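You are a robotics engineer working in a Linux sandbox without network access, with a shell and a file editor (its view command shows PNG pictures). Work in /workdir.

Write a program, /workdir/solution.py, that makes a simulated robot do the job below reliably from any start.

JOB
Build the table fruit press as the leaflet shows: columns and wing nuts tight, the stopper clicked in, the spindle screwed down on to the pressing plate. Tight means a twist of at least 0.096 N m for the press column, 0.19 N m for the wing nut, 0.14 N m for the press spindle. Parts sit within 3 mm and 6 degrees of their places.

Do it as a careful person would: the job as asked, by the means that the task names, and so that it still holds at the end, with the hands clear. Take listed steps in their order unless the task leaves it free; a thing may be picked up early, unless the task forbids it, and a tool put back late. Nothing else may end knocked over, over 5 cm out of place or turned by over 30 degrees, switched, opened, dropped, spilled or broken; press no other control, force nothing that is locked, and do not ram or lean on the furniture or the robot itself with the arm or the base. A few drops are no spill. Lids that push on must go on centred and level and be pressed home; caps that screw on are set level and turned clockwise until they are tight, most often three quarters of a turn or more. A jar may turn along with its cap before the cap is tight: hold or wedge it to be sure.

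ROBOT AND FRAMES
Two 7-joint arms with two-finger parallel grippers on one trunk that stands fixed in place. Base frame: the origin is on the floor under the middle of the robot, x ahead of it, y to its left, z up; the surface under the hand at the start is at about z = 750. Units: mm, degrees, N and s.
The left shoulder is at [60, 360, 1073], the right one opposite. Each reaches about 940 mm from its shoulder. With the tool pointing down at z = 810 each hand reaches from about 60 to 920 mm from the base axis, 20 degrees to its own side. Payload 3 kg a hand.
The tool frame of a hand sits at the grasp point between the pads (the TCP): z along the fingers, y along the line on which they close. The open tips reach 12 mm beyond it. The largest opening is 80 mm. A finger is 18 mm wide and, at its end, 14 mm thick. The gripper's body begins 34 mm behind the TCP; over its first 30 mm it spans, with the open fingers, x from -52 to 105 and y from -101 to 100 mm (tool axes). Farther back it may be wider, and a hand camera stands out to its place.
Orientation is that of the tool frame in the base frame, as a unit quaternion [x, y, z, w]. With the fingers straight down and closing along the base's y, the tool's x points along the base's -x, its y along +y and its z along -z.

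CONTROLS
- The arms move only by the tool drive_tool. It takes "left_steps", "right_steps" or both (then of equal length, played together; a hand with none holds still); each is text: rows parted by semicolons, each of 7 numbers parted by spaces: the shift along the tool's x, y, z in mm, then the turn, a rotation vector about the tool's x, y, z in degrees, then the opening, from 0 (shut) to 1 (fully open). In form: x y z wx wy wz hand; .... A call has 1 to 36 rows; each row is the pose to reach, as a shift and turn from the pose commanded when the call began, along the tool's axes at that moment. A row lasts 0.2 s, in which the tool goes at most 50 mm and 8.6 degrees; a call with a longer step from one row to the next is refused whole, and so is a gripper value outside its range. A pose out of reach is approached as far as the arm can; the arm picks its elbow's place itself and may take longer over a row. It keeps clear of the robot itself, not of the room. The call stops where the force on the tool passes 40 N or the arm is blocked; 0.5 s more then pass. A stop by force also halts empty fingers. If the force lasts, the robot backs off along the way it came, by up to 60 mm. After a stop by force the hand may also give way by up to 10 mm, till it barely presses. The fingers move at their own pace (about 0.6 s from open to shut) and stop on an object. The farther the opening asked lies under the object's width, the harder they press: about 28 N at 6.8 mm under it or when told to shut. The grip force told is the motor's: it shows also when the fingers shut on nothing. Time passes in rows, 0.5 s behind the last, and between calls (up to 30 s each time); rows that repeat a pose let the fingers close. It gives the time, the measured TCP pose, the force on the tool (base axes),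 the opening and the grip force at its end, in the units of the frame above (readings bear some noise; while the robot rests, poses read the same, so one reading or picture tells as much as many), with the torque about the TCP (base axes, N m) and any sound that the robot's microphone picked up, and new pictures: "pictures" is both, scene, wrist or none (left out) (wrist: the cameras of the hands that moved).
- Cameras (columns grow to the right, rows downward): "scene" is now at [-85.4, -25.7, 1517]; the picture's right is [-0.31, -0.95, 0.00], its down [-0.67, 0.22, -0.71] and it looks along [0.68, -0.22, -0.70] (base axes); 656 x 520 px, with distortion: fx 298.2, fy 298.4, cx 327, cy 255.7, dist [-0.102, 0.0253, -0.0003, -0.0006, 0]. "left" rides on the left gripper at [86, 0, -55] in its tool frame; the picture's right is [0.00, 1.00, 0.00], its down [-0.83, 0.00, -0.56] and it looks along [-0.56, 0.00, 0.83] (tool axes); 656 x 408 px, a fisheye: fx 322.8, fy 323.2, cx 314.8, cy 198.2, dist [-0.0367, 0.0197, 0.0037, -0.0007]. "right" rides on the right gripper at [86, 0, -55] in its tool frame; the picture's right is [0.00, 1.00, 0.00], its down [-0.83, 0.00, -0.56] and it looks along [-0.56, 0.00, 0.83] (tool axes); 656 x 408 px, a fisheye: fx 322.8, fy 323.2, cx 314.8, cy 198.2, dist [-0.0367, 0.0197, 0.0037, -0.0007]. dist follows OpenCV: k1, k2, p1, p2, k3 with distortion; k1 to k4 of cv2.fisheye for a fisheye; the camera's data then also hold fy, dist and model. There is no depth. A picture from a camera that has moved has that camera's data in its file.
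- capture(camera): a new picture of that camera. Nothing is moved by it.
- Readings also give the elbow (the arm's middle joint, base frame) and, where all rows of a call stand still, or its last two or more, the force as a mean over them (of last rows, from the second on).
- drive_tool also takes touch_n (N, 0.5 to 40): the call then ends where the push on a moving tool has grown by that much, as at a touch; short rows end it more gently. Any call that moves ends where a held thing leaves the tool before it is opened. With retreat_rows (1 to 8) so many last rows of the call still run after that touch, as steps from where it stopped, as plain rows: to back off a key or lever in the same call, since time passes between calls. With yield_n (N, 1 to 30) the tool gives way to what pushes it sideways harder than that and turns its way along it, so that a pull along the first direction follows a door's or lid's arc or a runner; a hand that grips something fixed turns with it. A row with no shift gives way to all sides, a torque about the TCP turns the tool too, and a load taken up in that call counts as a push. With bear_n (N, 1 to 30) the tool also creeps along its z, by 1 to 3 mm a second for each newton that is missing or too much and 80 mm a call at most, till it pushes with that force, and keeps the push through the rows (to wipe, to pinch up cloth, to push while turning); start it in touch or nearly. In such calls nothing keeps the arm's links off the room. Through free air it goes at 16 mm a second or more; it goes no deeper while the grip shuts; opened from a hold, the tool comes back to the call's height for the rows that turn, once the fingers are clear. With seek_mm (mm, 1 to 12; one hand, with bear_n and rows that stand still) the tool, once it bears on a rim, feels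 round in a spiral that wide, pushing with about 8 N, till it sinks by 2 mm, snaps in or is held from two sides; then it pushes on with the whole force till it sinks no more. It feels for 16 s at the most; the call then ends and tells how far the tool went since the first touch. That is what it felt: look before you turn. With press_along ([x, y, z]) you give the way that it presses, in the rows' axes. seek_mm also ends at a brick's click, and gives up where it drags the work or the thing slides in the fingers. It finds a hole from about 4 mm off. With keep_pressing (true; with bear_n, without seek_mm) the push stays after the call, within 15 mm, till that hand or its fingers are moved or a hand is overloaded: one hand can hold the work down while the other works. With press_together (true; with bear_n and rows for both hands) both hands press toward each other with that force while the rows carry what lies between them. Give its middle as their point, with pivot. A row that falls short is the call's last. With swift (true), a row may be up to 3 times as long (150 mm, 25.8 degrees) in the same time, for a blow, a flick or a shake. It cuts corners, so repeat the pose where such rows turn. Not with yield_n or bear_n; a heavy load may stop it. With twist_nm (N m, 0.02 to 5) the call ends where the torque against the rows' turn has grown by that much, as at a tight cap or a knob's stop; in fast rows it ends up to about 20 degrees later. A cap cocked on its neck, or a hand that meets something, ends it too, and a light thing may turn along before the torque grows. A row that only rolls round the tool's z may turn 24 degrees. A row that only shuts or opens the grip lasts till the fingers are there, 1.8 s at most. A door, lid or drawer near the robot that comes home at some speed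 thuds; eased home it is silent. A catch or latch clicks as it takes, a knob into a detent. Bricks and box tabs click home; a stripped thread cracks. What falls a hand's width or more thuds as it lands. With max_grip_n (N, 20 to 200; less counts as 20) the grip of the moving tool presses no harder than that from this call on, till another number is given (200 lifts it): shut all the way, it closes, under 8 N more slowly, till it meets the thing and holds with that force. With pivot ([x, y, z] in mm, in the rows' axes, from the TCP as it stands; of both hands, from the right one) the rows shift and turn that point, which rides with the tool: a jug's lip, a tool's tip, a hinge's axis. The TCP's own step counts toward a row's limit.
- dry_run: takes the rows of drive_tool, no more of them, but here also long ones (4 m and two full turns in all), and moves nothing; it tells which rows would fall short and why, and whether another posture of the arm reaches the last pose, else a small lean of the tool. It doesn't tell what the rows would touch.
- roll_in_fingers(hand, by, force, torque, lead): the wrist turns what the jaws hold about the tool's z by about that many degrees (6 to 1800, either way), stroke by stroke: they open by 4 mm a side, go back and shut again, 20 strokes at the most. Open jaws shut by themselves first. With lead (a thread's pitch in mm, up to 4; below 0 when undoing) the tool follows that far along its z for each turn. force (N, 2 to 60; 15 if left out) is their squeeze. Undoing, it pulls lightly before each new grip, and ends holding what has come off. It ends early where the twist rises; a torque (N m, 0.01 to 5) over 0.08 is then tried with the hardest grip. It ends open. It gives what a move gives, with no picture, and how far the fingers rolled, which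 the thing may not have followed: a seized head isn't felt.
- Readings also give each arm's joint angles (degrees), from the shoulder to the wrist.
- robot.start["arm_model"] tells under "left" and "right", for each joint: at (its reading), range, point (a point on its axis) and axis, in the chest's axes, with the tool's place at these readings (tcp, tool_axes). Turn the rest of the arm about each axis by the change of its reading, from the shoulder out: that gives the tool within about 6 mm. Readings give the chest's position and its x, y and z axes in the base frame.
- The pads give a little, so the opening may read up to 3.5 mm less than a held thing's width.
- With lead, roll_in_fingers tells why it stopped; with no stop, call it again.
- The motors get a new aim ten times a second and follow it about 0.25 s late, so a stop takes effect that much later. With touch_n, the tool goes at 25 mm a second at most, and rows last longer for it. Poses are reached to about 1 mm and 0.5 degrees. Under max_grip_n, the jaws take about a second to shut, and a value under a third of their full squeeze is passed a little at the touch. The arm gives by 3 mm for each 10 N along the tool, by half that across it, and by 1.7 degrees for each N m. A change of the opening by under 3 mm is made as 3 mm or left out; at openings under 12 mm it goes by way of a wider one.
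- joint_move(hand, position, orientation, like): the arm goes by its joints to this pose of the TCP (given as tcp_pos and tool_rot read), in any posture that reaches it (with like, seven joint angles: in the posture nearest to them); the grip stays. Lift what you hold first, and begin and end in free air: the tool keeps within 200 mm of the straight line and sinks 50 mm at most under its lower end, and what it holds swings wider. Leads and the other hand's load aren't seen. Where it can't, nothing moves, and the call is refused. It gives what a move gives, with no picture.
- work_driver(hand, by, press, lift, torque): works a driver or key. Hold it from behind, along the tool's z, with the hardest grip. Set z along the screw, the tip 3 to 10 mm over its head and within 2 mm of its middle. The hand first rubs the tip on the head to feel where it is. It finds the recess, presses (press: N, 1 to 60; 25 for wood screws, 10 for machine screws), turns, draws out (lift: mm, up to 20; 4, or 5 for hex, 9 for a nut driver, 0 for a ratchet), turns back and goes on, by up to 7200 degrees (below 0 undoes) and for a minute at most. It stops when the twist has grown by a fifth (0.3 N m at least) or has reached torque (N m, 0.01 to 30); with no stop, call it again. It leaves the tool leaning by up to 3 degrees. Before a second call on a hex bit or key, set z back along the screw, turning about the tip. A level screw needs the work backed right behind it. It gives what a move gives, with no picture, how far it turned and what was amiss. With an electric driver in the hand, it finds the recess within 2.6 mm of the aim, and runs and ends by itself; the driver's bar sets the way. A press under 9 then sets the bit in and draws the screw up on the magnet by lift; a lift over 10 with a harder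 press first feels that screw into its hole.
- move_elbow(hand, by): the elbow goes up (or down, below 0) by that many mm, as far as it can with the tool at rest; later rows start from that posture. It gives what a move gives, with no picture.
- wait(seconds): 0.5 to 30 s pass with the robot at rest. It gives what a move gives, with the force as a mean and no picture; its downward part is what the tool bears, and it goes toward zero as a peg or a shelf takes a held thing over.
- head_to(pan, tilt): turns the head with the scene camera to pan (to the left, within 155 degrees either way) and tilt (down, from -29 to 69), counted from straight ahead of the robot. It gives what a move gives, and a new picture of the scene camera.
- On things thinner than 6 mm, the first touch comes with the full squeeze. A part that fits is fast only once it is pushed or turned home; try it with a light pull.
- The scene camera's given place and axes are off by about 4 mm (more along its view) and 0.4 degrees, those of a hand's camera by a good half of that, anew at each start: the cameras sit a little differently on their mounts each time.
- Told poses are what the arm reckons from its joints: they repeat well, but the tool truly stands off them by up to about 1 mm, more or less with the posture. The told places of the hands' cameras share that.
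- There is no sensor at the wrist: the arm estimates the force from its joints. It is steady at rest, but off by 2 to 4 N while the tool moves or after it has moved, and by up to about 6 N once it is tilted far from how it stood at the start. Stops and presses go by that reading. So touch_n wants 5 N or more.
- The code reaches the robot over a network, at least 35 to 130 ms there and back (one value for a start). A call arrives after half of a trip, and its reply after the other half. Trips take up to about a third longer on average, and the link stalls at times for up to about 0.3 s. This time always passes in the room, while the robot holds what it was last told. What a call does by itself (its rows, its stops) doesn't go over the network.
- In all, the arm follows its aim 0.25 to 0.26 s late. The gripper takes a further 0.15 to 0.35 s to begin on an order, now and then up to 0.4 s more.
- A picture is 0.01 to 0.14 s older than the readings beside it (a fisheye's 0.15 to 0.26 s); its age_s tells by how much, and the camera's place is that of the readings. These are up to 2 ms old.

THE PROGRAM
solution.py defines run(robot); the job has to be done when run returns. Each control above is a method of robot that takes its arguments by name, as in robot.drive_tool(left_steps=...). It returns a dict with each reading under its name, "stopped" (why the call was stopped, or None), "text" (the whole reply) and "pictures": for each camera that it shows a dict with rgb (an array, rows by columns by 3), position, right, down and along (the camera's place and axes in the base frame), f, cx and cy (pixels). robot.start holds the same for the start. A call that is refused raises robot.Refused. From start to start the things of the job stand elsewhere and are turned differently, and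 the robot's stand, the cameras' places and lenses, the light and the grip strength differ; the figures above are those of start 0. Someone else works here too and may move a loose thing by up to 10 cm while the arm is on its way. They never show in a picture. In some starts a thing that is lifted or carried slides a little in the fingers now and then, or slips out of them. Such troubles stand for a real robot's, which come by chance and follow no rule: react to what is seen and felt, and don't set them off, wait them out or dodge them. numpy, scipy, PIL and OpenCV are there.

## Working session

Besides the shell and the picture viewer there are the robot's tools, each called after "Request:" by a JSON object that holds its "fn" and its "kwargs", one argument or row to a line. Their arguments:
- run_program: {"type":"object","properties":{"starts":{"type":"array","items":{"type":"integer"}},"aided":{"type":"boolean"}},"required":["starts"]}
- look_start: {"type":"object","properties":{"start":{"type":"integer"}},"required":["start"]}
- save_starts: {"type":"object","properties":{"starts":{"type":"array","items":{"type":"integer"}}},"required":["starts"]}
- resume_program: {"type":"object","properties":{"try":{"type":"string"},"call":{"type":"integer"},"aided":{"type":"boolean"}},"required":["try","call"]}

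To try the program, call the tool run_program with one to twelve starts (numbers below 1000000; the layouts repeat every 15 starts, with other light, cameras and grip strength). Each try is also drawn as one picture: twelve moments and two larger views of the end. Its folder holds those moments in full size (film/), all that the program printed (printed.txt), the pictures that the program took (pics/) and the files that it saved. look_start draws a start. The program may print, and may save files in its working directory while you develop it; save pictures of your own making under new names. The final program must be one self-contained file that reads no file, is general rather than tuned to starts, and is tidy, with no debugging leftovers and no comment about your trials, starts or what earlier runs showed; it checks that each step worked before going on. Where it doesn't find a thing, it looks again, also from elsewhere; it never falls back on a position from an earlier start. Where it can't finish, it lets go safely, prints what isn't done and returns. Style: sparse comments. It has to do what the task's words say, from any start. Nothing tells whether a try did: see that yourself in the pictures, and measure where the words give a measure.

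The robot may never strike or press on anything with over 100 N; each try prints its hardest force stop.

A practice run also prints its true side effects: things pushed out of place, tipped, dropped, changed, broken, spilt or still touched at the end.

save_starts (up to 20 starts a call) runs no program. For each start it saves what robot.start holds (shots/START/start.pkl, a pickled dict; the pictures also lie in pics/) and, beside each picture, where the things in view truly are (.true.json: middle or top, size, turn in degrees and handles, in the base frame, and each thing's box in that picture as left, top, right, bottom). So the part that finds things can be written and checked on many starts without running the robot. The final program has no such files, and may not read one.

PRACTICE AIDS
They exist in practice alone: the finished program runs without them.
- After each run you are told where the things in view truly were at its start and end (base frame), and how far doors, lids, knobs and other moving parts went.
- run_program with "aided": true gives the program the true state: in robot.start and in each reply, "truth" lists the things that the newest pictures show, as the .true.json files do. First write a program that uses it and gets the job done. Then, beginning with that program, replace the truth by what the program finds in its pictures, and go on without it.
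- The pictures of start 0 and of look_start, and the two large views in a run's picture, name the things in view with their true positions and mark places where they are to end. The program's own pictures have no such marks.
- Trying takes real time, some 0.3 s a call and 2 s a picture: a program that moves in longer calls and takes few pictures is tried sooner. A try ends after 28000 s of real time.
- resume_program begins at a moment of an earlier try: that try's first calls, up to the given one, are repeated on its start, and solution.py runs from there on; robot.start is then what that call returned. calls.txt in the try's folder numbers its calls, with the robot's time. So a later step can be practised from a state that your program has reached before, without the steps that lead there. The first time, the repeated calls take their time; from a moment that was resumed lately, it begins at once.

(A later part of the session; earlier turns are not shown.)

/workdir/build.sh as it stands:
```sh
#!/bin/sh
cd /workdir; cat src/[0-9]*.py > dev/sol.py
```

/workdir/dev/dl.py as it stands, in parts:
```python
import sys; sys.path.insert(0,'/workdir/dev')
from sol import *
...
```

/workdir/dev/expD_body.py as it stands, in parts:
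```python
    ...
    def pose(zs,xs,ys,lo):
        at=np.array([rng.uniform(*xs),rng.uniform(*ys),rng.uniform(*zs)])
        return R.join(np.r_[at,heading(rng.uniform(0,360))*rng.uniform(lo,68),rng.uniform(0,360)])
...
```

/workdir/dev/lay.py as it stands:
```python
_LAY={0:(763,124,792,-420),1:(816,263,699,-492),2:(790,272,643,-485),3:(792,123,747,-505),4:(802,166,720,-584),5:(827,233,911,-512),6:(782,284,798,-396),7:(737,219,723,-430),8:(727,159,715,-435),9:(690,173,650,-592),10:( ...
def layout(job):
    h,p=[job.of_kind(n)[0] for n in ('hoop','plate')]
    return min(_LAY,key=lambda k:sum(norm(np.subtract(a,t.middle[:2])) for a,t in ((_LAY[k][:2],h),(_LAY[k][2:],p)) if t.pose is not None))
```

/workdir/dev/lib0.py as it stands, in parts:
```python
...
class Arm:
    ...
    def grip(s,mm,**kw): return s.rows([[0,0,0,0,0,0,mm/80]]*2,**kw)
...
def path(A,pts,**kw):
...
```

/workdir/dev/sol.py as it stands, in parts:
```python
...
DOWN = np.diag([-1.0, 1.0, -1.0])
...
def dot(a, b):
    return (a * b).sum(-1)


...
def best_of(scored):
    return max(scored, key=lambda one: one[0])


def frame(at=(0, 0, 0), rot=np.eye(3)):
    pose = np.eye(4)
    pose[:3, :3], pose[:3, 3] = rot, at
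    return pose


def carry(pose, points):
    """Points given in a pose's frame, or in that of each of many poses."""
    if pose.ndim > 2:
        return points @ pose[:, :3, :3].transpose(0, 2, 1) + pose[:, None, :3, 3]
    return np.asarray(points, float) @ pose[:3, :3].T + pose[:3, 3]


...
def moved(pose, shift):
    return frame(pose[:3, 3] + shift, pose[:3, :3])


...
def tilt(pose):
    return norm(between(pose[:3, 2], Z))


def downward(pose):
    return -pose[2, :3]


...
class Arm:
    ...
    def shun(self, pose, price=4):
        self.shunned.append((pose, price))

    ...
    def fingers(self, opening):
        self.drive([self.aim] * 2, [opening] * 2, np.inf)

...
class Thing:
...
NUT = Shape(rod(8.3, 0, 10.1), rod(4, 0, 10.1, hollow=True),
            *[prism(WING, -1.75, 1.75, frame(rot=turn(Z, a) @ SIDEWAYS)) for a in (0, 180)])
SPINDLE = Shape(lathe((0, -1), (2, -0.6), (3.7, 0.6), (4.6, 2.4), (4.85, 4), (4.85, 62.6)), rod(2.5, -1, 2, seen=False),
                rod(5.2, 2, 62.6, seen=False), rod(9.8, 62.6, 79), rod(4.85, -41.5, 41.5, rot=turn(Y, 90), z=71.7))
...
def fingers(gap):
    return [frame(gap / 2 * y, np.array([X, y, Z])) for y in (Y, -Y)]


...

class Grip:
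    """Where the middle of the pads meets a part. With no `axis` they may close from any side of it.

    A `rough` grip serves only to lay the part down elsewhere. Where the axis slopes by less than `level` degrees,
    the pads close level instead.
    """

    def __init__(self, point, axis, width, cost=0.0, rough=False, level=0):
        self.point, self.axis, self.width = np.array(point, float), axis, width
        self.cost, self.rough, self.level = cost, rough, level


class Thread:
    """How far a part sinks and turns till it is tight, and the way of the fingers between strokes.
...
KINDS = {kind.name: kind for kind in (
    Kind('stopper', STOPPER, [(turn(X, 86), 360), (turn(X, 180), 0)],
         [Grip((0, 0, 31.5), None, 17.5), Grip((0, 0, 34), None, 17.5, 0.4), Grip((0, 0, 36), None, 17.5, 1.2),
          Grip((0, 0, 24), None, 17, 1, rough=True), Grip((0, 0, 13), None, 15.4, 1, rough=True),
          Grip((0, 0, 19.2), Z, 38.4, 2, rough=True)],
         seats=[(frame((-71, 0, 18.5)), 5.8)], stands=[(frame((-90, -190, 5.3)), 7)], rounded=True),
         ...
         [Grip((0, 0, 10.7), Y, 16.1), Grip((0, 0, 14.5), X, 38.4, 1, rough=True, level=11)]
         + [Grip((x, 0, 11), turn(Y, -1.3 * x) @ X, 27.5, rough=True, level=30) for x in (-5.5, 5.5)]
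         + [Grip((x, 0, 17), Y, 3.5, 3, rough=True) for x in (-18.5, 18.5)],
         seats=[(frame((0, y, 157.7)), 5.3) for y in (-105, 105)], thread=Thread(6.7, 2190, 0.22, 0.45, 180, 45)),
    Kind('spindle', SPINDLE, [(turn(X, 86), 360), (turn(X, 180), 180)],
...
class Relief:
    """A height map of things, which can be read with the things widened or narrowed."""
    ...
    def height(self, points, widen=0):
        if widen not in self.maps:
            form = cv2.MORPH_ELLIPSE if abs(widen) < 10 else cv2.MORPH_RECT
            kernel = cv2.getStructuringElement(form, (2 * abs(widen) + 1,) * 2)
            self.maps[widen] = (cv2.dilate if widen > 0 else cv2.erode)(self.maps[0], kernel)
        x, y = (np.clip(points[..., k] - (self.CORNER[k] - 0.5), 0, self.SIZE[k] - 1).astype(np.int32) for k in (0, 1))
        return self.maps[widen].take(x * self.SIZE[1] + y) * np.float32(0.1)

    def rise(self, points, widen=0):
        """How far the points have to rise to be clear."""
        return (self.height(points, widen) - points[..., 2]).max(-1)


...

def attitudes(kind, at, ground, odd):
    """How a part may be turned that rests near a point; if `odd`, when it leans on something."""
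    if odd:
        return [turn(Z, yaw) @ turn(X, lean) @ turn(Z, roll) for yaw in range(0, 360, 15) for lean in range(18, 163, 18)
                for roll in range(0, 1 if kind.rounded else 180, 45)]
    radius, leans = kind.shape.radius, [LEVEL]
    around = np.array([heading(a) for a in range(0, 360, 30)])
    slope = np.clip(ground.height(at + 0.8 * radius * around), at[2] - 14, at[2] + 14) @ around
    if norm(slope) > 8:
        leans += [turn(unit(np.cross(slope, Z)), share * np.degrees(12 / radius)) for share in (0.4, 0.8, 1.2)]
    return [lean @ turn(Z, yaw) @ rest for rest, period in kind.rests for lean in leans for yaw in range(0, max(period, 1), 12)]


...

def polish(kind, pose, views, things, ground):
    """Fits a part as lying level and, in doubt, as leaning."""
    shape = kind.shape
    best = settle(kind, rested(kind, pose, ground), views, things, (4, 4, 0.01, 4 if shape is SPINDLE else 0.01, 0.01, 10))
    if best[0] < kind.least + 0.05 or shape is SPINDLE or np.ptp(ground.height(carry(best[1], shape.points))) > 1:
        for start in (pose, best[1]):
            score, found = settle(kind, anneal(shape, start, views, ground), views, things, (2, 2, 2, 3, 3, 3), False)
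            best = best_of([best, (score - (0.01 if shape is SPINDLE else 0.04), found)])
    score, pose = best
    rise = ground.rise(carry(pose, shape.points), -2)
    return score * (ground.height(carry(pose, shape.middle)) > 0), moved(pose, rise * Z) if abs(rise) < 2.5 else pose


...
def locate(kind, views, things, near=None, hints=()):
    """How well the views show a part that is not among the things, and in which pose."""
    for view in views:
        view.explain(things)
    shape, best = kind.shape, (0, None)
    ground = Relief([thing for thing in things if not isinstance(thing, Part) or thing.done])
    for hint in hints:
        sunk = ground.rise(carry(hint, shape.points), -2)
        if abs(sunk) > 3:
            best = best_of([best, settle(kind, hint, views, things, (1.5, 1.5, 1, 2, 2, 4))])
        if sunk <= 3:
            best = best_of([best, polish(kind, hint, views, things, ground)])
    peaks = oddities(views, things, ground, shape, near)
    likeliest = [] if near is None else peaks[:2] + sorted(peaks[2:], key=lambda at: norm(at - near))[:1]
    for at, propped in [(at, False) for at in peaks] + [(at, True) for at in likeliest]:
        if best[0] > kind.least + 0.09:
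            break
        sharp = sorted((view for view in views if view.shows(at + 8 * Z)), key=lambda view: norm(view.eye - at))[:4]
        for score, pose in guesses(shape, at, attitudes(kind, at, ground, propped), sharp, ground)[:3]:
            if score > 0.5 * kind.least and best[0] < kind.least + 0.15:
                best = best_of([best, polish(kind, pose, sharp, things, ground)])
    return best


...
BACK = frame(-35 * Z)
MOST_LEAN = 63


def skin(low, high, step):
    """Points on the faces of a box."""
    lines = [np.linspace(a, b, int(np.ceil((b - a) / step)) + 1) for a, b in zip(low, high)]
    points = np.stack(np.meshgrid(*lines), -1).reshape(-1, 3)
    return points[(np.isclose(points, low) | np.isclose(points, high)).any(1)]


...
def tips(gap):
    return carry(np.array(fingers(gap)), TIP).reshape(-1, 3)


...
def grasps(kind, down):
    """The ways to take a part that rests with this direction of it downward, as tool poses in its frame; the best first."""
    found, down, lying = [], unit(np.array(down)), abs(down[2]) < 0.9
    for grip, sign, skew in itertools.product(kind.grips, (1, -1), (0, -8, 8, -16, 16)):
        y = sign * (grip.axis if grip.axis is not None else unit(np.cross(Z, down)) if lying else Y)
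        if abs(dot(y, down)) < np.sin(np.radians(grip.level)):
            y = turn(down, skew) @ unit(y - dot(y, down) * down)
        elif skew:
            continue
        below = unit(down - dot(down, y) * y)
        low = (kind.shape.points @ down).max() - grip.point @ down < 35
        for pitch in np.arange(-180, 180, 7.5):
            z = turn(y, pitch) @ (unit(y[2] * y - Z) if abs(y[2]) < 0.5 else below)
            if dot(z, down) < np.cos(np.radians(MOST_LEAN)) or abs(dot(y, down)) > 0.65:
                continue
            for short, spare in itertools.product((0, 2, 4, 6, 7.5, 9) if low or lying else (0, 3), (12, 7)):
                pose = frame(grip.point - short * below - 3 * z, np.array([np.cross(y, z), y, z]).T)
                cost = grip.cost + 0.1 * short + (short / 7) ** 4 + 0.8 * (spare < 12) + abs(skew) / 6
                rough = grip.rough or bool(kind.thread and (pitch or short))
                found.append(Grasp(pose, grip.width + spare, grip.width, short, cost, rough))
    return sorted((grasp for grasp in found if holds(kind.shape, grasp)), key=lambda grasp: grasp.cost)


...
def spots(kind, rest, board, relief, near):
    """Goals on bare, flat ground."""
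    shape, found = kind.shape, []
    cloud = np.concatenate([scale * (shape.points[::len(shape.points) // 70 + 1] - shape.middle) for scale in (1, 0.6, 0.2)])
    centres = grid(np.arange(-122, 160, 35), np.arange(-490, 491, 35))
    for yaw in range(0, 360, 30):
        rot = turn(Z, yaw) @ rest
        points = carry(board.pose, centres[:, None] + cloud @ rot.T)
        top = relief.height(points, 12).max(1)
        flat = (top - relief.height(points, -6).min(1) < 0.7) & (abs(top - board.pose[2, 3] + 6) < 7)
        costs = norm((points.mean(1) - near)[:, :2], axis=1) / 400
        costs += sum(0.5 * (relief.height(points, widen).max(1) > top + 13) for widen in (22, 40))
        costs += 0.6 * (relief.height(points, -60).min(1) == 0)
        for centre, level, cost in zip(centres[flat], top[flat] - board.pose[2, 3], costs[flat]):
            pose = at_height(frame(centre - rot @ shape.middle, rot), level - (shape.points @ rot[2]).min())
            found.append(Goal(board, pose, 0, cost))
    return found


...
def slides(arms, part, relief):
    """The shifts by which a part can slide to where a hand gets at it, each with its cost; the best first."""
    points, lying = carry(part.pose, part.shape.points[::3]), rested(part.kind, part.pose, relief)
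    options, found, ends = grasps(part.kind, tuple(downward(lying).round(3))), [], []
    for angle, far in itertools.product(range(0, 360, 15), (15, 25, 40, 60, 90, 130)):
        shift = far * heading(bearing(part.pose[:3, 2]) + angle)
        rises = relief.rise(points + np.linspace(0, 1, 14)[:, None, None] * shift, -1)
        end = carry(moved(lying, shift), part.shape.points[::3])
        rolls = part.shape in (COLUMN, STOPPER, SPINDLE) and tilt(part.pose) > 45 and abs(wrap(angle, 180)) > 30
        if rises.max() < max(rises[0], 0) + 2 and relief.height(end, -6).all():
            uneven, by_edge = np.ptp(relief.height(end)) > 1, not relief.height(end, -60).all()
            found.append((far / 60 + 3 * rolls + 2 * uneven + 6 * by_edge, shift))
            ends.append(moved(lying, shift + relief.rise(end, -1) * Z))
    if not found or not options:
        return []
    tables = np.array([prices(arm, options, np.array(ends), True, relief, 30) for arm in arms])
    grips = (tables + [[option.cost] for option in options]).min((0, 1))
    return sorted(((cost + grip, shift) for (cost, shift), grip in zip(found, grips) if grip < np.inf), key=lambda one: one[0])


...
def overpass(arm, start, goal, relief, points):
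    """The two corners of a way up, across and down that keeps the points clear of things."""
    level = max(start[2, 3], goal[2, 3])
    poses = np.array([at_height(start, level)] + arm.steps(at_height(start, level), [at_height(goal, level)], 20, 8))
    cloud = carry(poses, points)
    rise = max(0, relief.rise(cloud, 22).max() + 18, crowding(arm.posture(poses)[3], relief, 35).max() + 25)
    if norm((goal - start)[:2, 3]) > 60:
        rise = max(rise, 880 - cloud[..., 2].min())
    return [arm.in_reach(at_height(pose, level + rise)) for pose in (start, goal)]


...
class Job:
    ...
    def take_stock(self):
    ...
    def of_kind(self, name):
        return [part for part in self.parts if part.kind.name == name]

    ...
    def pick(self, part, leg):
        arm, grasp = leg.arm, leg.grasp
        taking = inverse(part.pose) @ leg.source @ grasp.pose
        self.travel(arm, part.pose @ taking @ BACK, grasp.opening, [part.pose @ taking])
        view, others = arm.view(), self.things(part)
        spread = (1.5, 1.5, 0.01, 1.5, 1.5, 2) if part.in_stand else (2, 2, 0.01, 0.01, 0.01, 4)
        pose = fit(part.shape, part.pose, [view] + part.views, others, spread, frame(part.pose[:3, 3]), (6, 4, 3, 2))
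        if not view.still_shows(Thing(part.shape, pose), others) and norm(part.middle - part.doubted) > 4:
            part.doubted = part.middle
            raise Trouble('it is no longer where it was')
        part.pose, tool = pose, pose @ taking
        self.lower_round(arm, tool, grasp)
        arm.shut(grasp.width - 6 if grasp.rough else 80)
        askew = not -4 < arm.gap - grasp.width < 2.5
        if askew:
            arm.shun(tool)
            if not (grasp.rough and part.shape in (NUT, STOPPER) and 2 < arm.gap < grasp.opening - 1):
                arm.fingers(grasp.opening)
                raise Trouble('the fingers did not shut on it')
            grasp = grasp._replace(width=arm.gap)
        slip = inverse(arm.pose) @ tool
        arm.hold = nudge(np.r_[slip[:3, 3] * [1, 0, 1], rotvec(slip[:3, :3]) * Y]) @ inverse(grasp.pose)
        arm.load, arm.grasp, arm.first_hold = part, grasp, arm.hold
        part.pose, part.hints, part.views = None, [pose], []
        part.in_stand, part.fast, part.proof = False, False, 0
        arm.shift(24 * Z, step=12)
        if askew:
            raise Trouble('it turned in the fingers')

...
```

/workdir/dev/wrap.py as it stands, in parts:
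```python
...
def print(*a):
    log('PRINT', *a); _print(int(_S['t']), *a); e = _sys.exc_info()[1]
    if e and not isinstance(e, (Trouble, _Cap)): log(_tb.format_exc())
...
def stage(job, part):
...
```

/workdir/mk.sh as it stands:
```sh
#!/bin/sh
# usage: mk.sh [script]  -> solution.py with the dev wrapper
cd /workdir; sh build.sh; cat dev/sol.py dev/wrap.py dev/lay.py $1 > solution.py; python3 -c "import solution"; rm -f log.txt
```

```bash
cd /workdir; cat > /tmp/ed.py <<'EOF'
import sys; sys.path.insert(0,'/workdir/dev')
from ed import *
sub(P,"(15, 25, 40, 60, 90, 130)","(20, 30, 45, 65, 90, 130)")
sub(P,"found.append((far / 60 + 3 * rolls","found.append((abs(far - 60) / 50 + 3 * rolls")
sub(W,'''    the pads close level instead.
    """

    def __init__(self, point, axis, width, cost=0.0, rough=False, level=0):
        self.point, self.axis, self.width = np.array(point, float), axis, width
        self.cost, self.rough, self.level = cost, rough, level''','''    the pads close level instead. The fingers may lean by `lean` degrees.
    """

    def __init__(self, point, axis, width, cost=0.0, rough=False, level=0, lean=MOST_LEAN):
        self.point, self.axis, self.width = np.array(point, float), axis, width
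        self.cost, self.rough, self.level, self.lean = cost, rough, level, lean''')
sub(W,'''class Grip:''','''MOST_LEAN = 63


class Grip:''')
sub(P,"MOST_LEAN = 63\n","")
sub(P,"if dot(z, down) < np.cos(np.radians(MOST_LEAN)) or abs(dot(y, down)) > 0.65:","if dot(z, down) < np.cos(np.radians(grip.lean)) or abs(dot(y, down)) > 0.65:")
sub(W,"27.5, rough=True, level=30)","27.5, rough=True, level=30, lean=10)")
sub(W,"Thread(6.7, 2190, 0.22, 0.45, 180, 45)","Thread(6.7, 2190, 0.22, 0.45, 180, 51)")
sub(W,'''            best = best_of([best, (score - (0.01 if shape is SPINDLE else 0.04), found)])''','''            price = 0.01 if shape is SPINDLE else 0.04 if propped(shape, found, things) else 0.15
            best = best_of([best, (score - price, found)])''')
sub(W,'''def polish(''','''def propped(shape, pose, things):
    """Whether a shape touches something that stands above the ground under it."""
    points = carry(pose, shape.points)
    heights = Relief(things).height(points, 2)
    return ((heights > points[:, 2] - 1.5) & (heights > heights.min() + 2)).any()


def polish(''')
sub(W,'''    for at, propped in [(at, False)''','''    for at, odd in [(at, False)''')
sub(W,"attitudes(kind, at, ground, propped)","attitudes(kind, at, ground, odd)")
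sub(P,"costs += 0.6 * (relief.height(points, -60).min(1) == 0)","costs += sum(0.8 * (relief.height(points, -margin).min(1) == 0) for margin in (60, 105, 150))")
sub(P,"880 - cloud","868 - cloud")
sub(J,'''        askew = not -4 < arm.gap - grasp.width < 2.5
        if askew:
            arm.shun(tool)
            if not (grasp.rough''','''        askew = arm.stopped or not -4 < arm.gap - grasp.width < 2.5
        if askew:
            arm.shun(tool)
            if arm.stopped or not (grasp.rough''')
EOF
python3 /tmp/ed.py; sh build.sh; cd dev; cat > t52.py <<'EOF'
"""grasps of a rolled nut: finger clearance over the low wing"""
from dl import *
kind=KINDS['nut']; rest=kind.rests[2][0]; pose=frame((600,0,0),rest); pose=moved(pose,(750-carry(pose,NUT.points)[:,2].min())*Z)
rel=Relief([Thing(NUT,pose)]); dense=skin((-9,0,11.9),(9,14,12),.7)
for g in grasps(kind,tuple(downward(pose).round(3))):
    t=pose@g.pose; lean=tilt(t@frame(rot=DOWN))
    if g.width!=27.5: continue
    c=[-rel.rise(carry(t,carry(np.array(fingers(w)),dense).reshape(-1,3))) for w in (g.opening,g.width+1.5)]
    print('w%.1f o%.1f short%.1f cost%.1f lean%.0f'%(g.width,g.opening,g.short,g.cost,lean),t[:3,3].round(1),t[:3,1].round(2),t[:3,2].round(2),'low %.1f'%(carry(t,tips(g.width))[:,2].min()-750),'clear open %.1f shut %.1f'%tuple(c))
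print(pose[:3,3],pose[:3,:3].round(2)); print(collections.Counter((g.width) for g in grasps(kind,tuple(downward(pose).round(3)))))
EOF
python3 t52.py; grep -h "LEG" ../runs/02[0-5]_*/log.txt | cut -c1-170 | tail -40
```

```text
w27.5 o39.5 short7.5 cost2.1 lean8 [594.7 -10.6 770.5] [0.99 0.13 0.  ] [ 0.02 -0.13 -0.99] low 7.5 clear open 3.3 shut -2.4
w27.5 o39.5 short7.5 cost2.1 lean7 [594.8 -11.4 770.5] [0.99 0.13 0.  ] [-0.02  0.13 -0.99] low 7.5 clear open 2.5 shut -0.7
w27.5 o39.5 short7.5 cost2.1 lean7 [594.8 -11.4 770.5] [-0.99 -0.13 -0.  ] [-0.02  0.13 -0.99] low 7.5 clear open 2.5 shut -0.7
w27.5 o39.5 short7.5 cost2.1 lean8 [594.7 -10.6 770.5] [-0.99 -0.13 -0.  ] [ 0.02 -0.13 -0.99] low 7.5 clear open 3.3 shut -2.4
w27.5 o39.5 short6.0 cost2.5 lean0 [594.8 -11.  769.1] [ 1.   -0.01  0.  ] [ 0.  0. -1.] low 7.1 clear open 1.8 shut 0.1
w27.5 o39.5 short6.0 cost2.5 lean0 [594.8 -11.  769.1] [-1.    0.01 -0.  ] [ 0.  0. -1.] low 7.1 clear open 1.8 shut 0.1
w27.5 o34.5 short7.5 cost2.9 lean8 [594.7 -10.6 770.5] [0.99 0.13 0.  ] [ 0.02 -0.13 -0.99] low 7.5 clear open 2.3 shut -2.4
w27.5 o34.5 short7.5 cost2.9 lean7 [594.8 -11.4 770.5] [0.99 0.13 0.  ] [-0.02  0.13 -0.99] low 7.5 clear open 1.8 shut -0.7
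w27.5 o34.5 short7.5 cost2.9 lean7 [594.8 -11.4 770.5] [-0.99 -0.13 -0.  ] [-0.02  0.13 -0.99] low 7.5 clear open 1.8 shut -0.7
w27.5 o34.5 short7.5 cost2.9 lean8 [594.7 -10.6 770.5] [-0.99 -0.13 -0.  ] [ 0.02 -0.13 -0.99] low 7.5 clear open 2.3 shut -2.4
w27.5 o39.5 short7.5 cost3.4 lean8 [594.7 -10.6 770.5] [0.96 0.27 0.  ] [ 0.04 -0.13 -0.99] low 7.5 clear open 4.1 shut -5.6
w27.5 o39.5 short7.5 cost3.4 lean7 [594.8 -10.6 770.5] [ 1.   -0.01  0.  ] [-0.   -0.13 -0.99] low 7.5 clear open 3.3 shut 0.6
w27.5 o39.5 short7.5 cost3.4 lean0 [594.8 -11.  770.6] [ 1.   -0.01  0.  ] [ 0.  0. -1.] low 8.6 clear open 3.3 shut 1.6
w27.5 o39.5 short7.5 cost3.4 lean8 [594.8 -11.4 770.5] [ 1.   -0.01  0.  ] [ 0.    0.13 -0.99] low 7.5 clear open 2.2 shut 1.2
w27.5 o39.5 short7.5 cost3.4 lean8 [594.7 -10.6 770.5] [-0.96 -0.27 -0.  ] [ 0.04 -0.13 -0.99] low 7.5 clear open 4.1 shut -5.6
w27.5 o39.5 short7.5 cost3.4 lean8 [594.8 -11.4 770.5] [-1.    0.01 -0.  ] [ 0.    0.13 -0.99] low 7.5 clear open 2.2 shut 1.2
w27.5 o39.5 short7.5 cost3.4 lean0 [594.8 -11.  770.6] [-1.    0.01 -0.  ] [ 0.  0. -1.] low 8.6 clear open 3.3 shut 1.6
w27.5 o39.5 short7.5 cost3.4 lean7 [594.8 -10.6 770.5] [-1.    0.01 -0.  ] [-0.   -0.13 -0.99] low 7.5 clear open 3.3 shut 0.6
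w27.5 o39.5 short9.0 cost3.6 lean0 [594.8 -11.  772.1] [0.99 0.13 0.  ] [ 0. -0. -1.] low 10.1 clear open 4.8 shut 0.2
w27.5 o39.5 short9.0 cost3.6 lean7 [594.8 -11.4 772. ] [0.99 0.13 0.  ] [-0.02  0.13 -0.99] low 9.0 clear open 4.0 shut 0.8
w27.5 o39.5 short9.0 cost3.6 lean7 [594.8 -11.4 772. ] [-0.99 -0.13 -0.  ] [-0.02  0.13 -0.99] low 9.0 clear open 4.0 shut 0.8
w27.5 o39.5 short9.0 cost3.6 lean0 [594.8 -11.  772.1] [-0.99 -0.13 -0.  ] [ 0. -0. -1.] low 10.1 clear open 4.8 shut 0.2
w27.5 o39.5 short6.0 cost3.8 lean0 [594.8 -11.  769.1] [ 0.99 -0.15  0.  ] [ 0. -0. -1.] low 7.1 clear open 1.4 shut 0.1
w27.5 o39.5 short6.0 cost3.8 lean0 [594.8 -11.  769.1] [-0.99  0.15 -0.  ] [ 0. -0. -1.] low 7.1 clear open 1.4 shut 0.1
w27.5 o34.5 short7.5 cost4.2 lean7 [594.8 -10.6 770.5] [ 1.   -0.01  0.  ] [-0.   -0.13 -0.99] low 7.5 clear open 1.9 shut 0.6
w27.5 o34.5 short7.5 cost4.2 lean0 [594.8 -11.  770.6] [ 1.   -0.01  0.  ] [ 0.  0. -1.] low 8.6 clear open 2.6 shut 1.6
w27.5 o34.5 short7.5 cost4.2 lean0 [594.8 -11.  770.6] [-1.    0.01 -0.  ] [ 0.  0. -1.] low 8.6 clear open 2.6 shut 1.6
w27.5 o34.5 short7.5 cost4.2 lean7 [594.8 -10.6 770.5] [-1.    0.01 -0.  ] [-0.   -0.13 -0.99] low 7.5 clear open 1.9 shut 0.6
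w27.5 o34.5 short9.0 cost4.4 lean0 [594.8 -11.  772.1] [0.99 0.13 0.  ] [ 0. -0. -1.] low 10.1 clear open 4.1 shut 0.2
w27.5 o34.5 short9.0 cost4.4 lean7 [594.8 -11.4 772. ] [0.99 0.13 0.  ] [-0.02  0.13 -0.99] low 9.0 clear open 3.3 shut 0.8
w27.5 o34.5 short9.0 cost4.4 lean7 [594.8 -11.4 772. ] [-0.99 -0.13 -0.  ] [-0.02  0.13 -0.99] low 9.0 clear open 3.3 shut 0.8
w27.5 o34.5 short9.0 cost4.4 lean0 [594.8 -11.  772.1] [-0.99 -0.13 -0.  ] [ 0. -0. -1.] low 10.1 clear open 4.1 shut 0.2
w27.5 o39.5 short7.5 cost4.7 lean7 [594.9 -10.6 770.5] [ 0.99 -0.15  0.  ] [-0.02 -0.13 -0.99] low 7.5 clear open 2.9 shut 0.8
w27.5 o39.5 short7.5 cost4.7 lean0 [594.8 -11.  770.6] [ 0.99 -0.15  0.  ] [ 0. -0. -1.] low 8.6 clear open 2.9 shut 1.6
w27.5 o39.5 short7.5 cost4.7 lean8 [594.7 -11.4 770.5] [ 0.99 -0.15  0.  ] [ 0.02  0.13 -0.99] low 7.5 clear open 2.0 shut 1.5
w27.5 o39.5 short7.5 cost4.7 lean8 [594.7 -11.4 770.5] [-0.99  0.15 -0.  ] [ 0.02  0.13 -0.99] low 7.5 clear open 2.0 shut 1.5
w27.5 o39.5 short7.5 cost4.7 lean0 [594.8 -11.  770.6] [-0.99  0.15 -0.  ] [ 0. -0. -1.] low 8.6 clear open 2.9 shut 1.6
w27.5 o39.5 short7.5 cost4.7 lean7 [594.9 -10.6 770.5] [-0.99  0.15 -0.  ] [-0.02 -0.13 -0.99] low 7.5 clear open 2.9 shut 0.8
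w27.5 o39.5 short9.0 cost5.0 lean8 [594.7 -10.6 772. ] [0.96 0.27 0.  ] [ 0.04 -0.13 -0.99] low 9.0 clear open 5.6 shut -4.1
w27.5 o39.5 short9.0 cost5.0 lean0 [594.8 -11.  772.1] [0.96 0.27 0.  ] [ 0. -0. -1.] low 10.1 clear open 5.1 shut -4.0
w27.5 o39.5 short9.0 cost5.0 lean7 [594.8 -10.6 772. ] [ 1.   -0.01  0.  ] [-0.   -0.13 -0.99] low 9.0 clear open 4.8 shut 2.1
w27.5 o39.5 short9.0 cost5.0 lean0 [594.8 -11.  772.1] [ 1.   -0.01  0.  ] [ 0.  0. -1.] low 10.1 clear open 4.8 shut 3.1
w27.5 o39.5 short9.0 cost5.0 lean8 [594.8 -11.4 772. ] [ 1.   -0.01  0.  ] [ 0.    0.13 -0.99] low 9.0 clear open 3.7 shut 2.7
w27.5 o39.5 short9.0 cost5.0 lean0 [594.8 -11.  772.1] [-0.96 -0.27 -0.  ] [ 0. -0. -1.] low 10.1 clear open 5.1 shut -4.0
w27.5 o39.5 short9.0 cost5.0 lean8 [594.7 -10.6 772. ] [-0.96 -0.27 -0.  ] [ 0.04 -0.13 -0.99] low 9.0 clear open 5.6 shut -4.1
w27.5 o39.5 short9.0 cost5.0 lean8 [594.8 -11.4 772. ] [-1.    0.01 -0.  ] [ 0.    0.13 -0.99] low 9.0 clear open 3.7 shut 2.7
w27.5 o39.5 short9.0 cost5.0 lean0 [594.8 -11.  772.1] [-1.    0.01 -0.  ] [ 0.  0. -1.] low 10.1 clear open 4.8 shut 3.1
w27.5 o39.5 short9.0 cost5.0 lean7 [594.8 -10.6 772. ] [-1.    0.01 -0.  ] [-0.   -0.13 -0.99] low 9.0 clear open 4.8 shut 2.1
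w27.5 o34.5 short7.5 cost5.5 lean7 [594.9 -10.6 770.5] [ 0.99 -0.15  0.  ] [-0.02 -0.13 -0.99] low 7.5 clear open 1.9 shut 0.8
w27.5 o34.5 short7.5 cost5.5 lean0 [594.8 -11.  770.6] [ 0.99 -0.15  0.  ] [ 0. -0. -1.] low 8.6 clear open 2.3 shut 1.6
w27.5 o34.5 short7.5 cost5.5 lean8 [594.7 -11.4 770.5] [ 0.99 -0.15  0.  ] [ 0.02  0.13 -0.99] low 7.5 clear open 1.5 shut 1.5
w27.5 o34.5 short7.5 cost5.5 lean8 [594.7 -11.4 770.5] [-0.99  0.15 -0.  ] [ 0.02  0.13 -0.99] low 7.5 clear open 1.5 shut 1.5
w27.5 o34.5 short7.5 cost5.5 lean0 [594.8 -11.  770.6] [-0.99  0.15 -0.  ] [ 0. -0. -1.] low 8.6 clear open 2.3 shut 1.6
w27.5 o34.5 short7.5 cost5.5 lean7 [594.9 -10.6 770.5] [-0.99  0.15 -0.  ] [-0.02 -0.13 -0.99] low 7.5 clear open 1.9 shut 0.8
w27.5 o34.5 short9.0 cost5.8 lean0 [594.8 -11.  772.1] [0.96 0.27 0.  ] [ 0. -0. -1.] low 10.1 clear open 3.8 shut -4.0
w27.5 o34.5 short9.0 cost5.8 lean7 [594.8 -10.6 772. ] [ 1.   -0.01  0.  ] [-0.   -0.13 -0.99] low 9.0 clear open 3.4 shut 2.1
w27.5 o34.5 short9.0 cost5.8 lean0 [594.8 -11.  772.1] [ 1.   -0.01  0.  ] [ 0.  0. -1.] low 10.1 clear open 4.1 shut 3.1
w27.5 o34.5 short9.0 cost5.8 lean8 [594.8 -11.4 772. ] [ 1.   -0.01  0.  ] [ 0.    0.13 -0.99] low 9.0 clear open 3.0 shut 2.7
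w27.5 o34.5 short9.0 cost5.8 lean0 [594.8 -11.  772.1] [-0.96 -0.27 -0.  ] [ 0. -0. -1.] low 10.1 clear open 3.8 shut -4.0
w27.5 o34.5 short9.0 cost5.8 lean8 [594.8 -11.4 772. ] [-1.    0.01 -0.  ] [ 0.    0.13 -0.99] low 9.0 clear open 3.0 shut 2.7
w27.5 o34.5 short9.0 cost5.8 lean0 [594.8 -11.  772.1] [-1.    0.01 -0.  ] [ 0.  0. -1.] low 10.1 clear open 4.1 shut 3.1
w27.5 o34.5 short9.0 cost5.8 lean7 [594.8 -10.6 772. ] [-1.    0.01 -0.  ] [-0.   -0.13 -0.99] low 9.0 clear open 3.4 shut 2.1
w27.5 o39.5 short9.0 cost6.3 lean7 [594.9 -10.6 772. ] [ 0.99 -0.15  0.  ] [-0.02 -0.13 -0.99] low 9.0 clear open 4.4 shut 2.3
w27.5 o39.5 short9.0 cost6.3 lean0 [594.8 -11.  772.1] [ 0.99 -0.15  0.  ] [ 0. -0. -1.] low 10.1 clear open 4.4 shut 3.1
w27.5 o39.5 short9.0 cost6.3 lean8 [594.7 -11.4 772. ] [ 0.99 -0.15  0.  ] [ 0.02  0.13 -0.99] low 9.0 clear open 3.5 shut 3.0
w27.5 o39.5 short9.0 cost6.3 lean8 [594.7 -11.4 772. ] [-0.99  0.15 -0.  ] [ 0.02  0.13 -0.99] low 9.0 clear open 3.5 shut 3.0
w27.5 o39.5 short9.0 cost6.3 lean0 [594.8 -11.  772.1] [-0.99  0.15 -0.  ] [ 0. -0. -1.] low 10.1 clear open 4.4 shut 3.1
w27.5 o39.5 short9.0 cost6.3 lean7 [594.9 -10.6 772. ] [-0.99  0.15 -0.  ] [-0.02 -0.13 -0.99] low 9.0 clear open 4.4 shut 2.3
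w27.5 o34.5 short9.0 cost7.1 lean7 [594.9 -10.6 772. ] [ 0.99 -0.15  0.  ] [-0.02 -0.13 -0.99] low 9.0 clear open 3.4 shut 2.3
w27.5 o34.5 short9.0 cost7.1 lean0 [594.8 -11.  772.1] [ 0.99 -0.15  0.  ] [ 0. -0. -1.] low 10.1 clear open 3.8 shut 3.1
w27.5 o34.5 short9.0 cost7.1 lean8 [594.7 -11.4 772. ] [ 0.99 -0.15  0.  ] [ 0.02  0.13 -0.99] low 9.0 clear open 3.0 shut 3.0
w27.5 o34.5 short9.0 cost7.1 lean8 [594.7 -11.4 772. ] [-0.99  0.15 -0.  ] [ 0.02  0.13 -0.99] low 9.0 clear open 3.0 shut 3.0
w27.5 o34.5 short9.0 cost7.1 lean0 [594.8 -11.  772.1] [-0.99  0.15 -0.  ] [ 0. -0. -1.] low 10.1 clear open 3.8 shut 3.1
w27.5 o34.5 short9.0 cost7.1 lean7 [594.9 -10.6 772. ] [-0.99  0.15 -0.  ] [-0.02 -0.13 -0.99] low 9.0 clear open 3.4 shut 2.3
[600.     0.   758.28] [[ 0.95  0.33  0.  ]
 [-0.    0.   -1.  ]
 [-0.33  0.95  0.  ]]
Counter({38.4: 408, 27.5: 74})
   7  736.8 LEG right c11.8 R [ 569.7 -385.2  769.5] L0 Y-7 -> spot[ 639.3 -554.8  784.1] L56 Y-75 grip[ 8.2 10.1 13.9] w27.0 short7.5
   7  736.8 LEG right c11.8 R [ 569.7 -385.   769.5] L0 Y-7 -> spot[ 639.3 -554.8  784.2] L56 Y-75 grip[ 8.2 10.1 14. ] w27.0 short7.5
  28  791.2 LEG right c0.3  [ 649.4 -554.4  775.2] L1 Y85 -> seat[730.6 -55.5 933.1] L0 Y150 grip[ 0.   0.  13.7] w16.1 short0
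   7  736.7 LEG right c11.3 R [ 568.9 -385.1  769.4] L16 Y1 -> spot[ 639.3 -556.   782.8] L51 Y-71 grip[ 8.6  9.9 14.6] w27.0 short7.5
   7  736.8 LEG right c11.8 R [ 569.7 -385.1  769.5] L0 Y-7 -> spot[ 639.2 -554.8  784.2] L56 Y-75 grip[ 8.3 10.1 14. ] w27.0 short7.5
  30  792.6 LEG right c10.8 R [ 636.8 -539.   785. ] L6 Y29 -> spot[ 649.9 -553.8  784.8] L51 Y-78 grip[-8.4 11.4 16.2] w27.0 short9
  59  880.2 LEG right c11.0 R [ 654.  -537.8  781.1] L20 Y156 -> spot[ 634.6 -553.2  782.5] L51 Y-102 grip[ 8.6  9.9 14.2] w27.0 short7.5
  82  939.1 LEG right c10.9 R [ 647.2 -542.5  781.5] L16 Y-49 -> spot[ 634.6 -553.1  782.9] L51 Y-101 grip[ 8.7  9.9 14.6] w27.0 short7.5
 103  992.4 LEG right c0.9  [ 635.8 -536.2  775. ] L0 Y-26 -> seat[730.6 -55.5 933.1] L0 Y150 grip[ 0.   0.  13.7] w16.1 short0
   7  736.8 LEG right c13.7 R [ 572.6 -385.4  769.4] L0 Y-7 -> spot[ 639.8 -556.4  781.7] L56 Y-74 grip[ 8.1 10.2 11. ] w27.5 short7.5
  29  790.5 LEG right c10.6 R [ 646.5 -552.4  783.1] L22 Y49 -> spot[ 645.1 -533.5  781.2] L44 Y95 grip[ 9.2 11.2 12.1] w27.5 short9
  51  815.9 LEG right c10.7 R [ 643.1 -551.2  781.6] L10 Y-15 -> spot[ 639.5 -556.3  781.9] L49 Y-84 grip[ 8.4 10.  11.1] w27.5 short7.5
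  73  868.2 LEG right c12.1 R [ 639.6 -550.8  783.5] L4 Y-16 -> spot[ 640.5 -558.3  780.9] L59 Y-80 grip[ 8.3 11.6 11.9] w27.5 short9
```

```bash
cd /workdir; cat > /tmp/exp.py <<'EOF'
def script(robot):
    j=Job(robot); j.take_stock()
    for part in j.of_kind('nut'):
        if part.pose is None or tilt(part.pose)>20:
            stage(j,part); print('nut',None if part.pose is None else (part.middle,tilt(part.pose)))
EOF
sh mk.sh /tmp/exp.py
```

```text
(no output)
```

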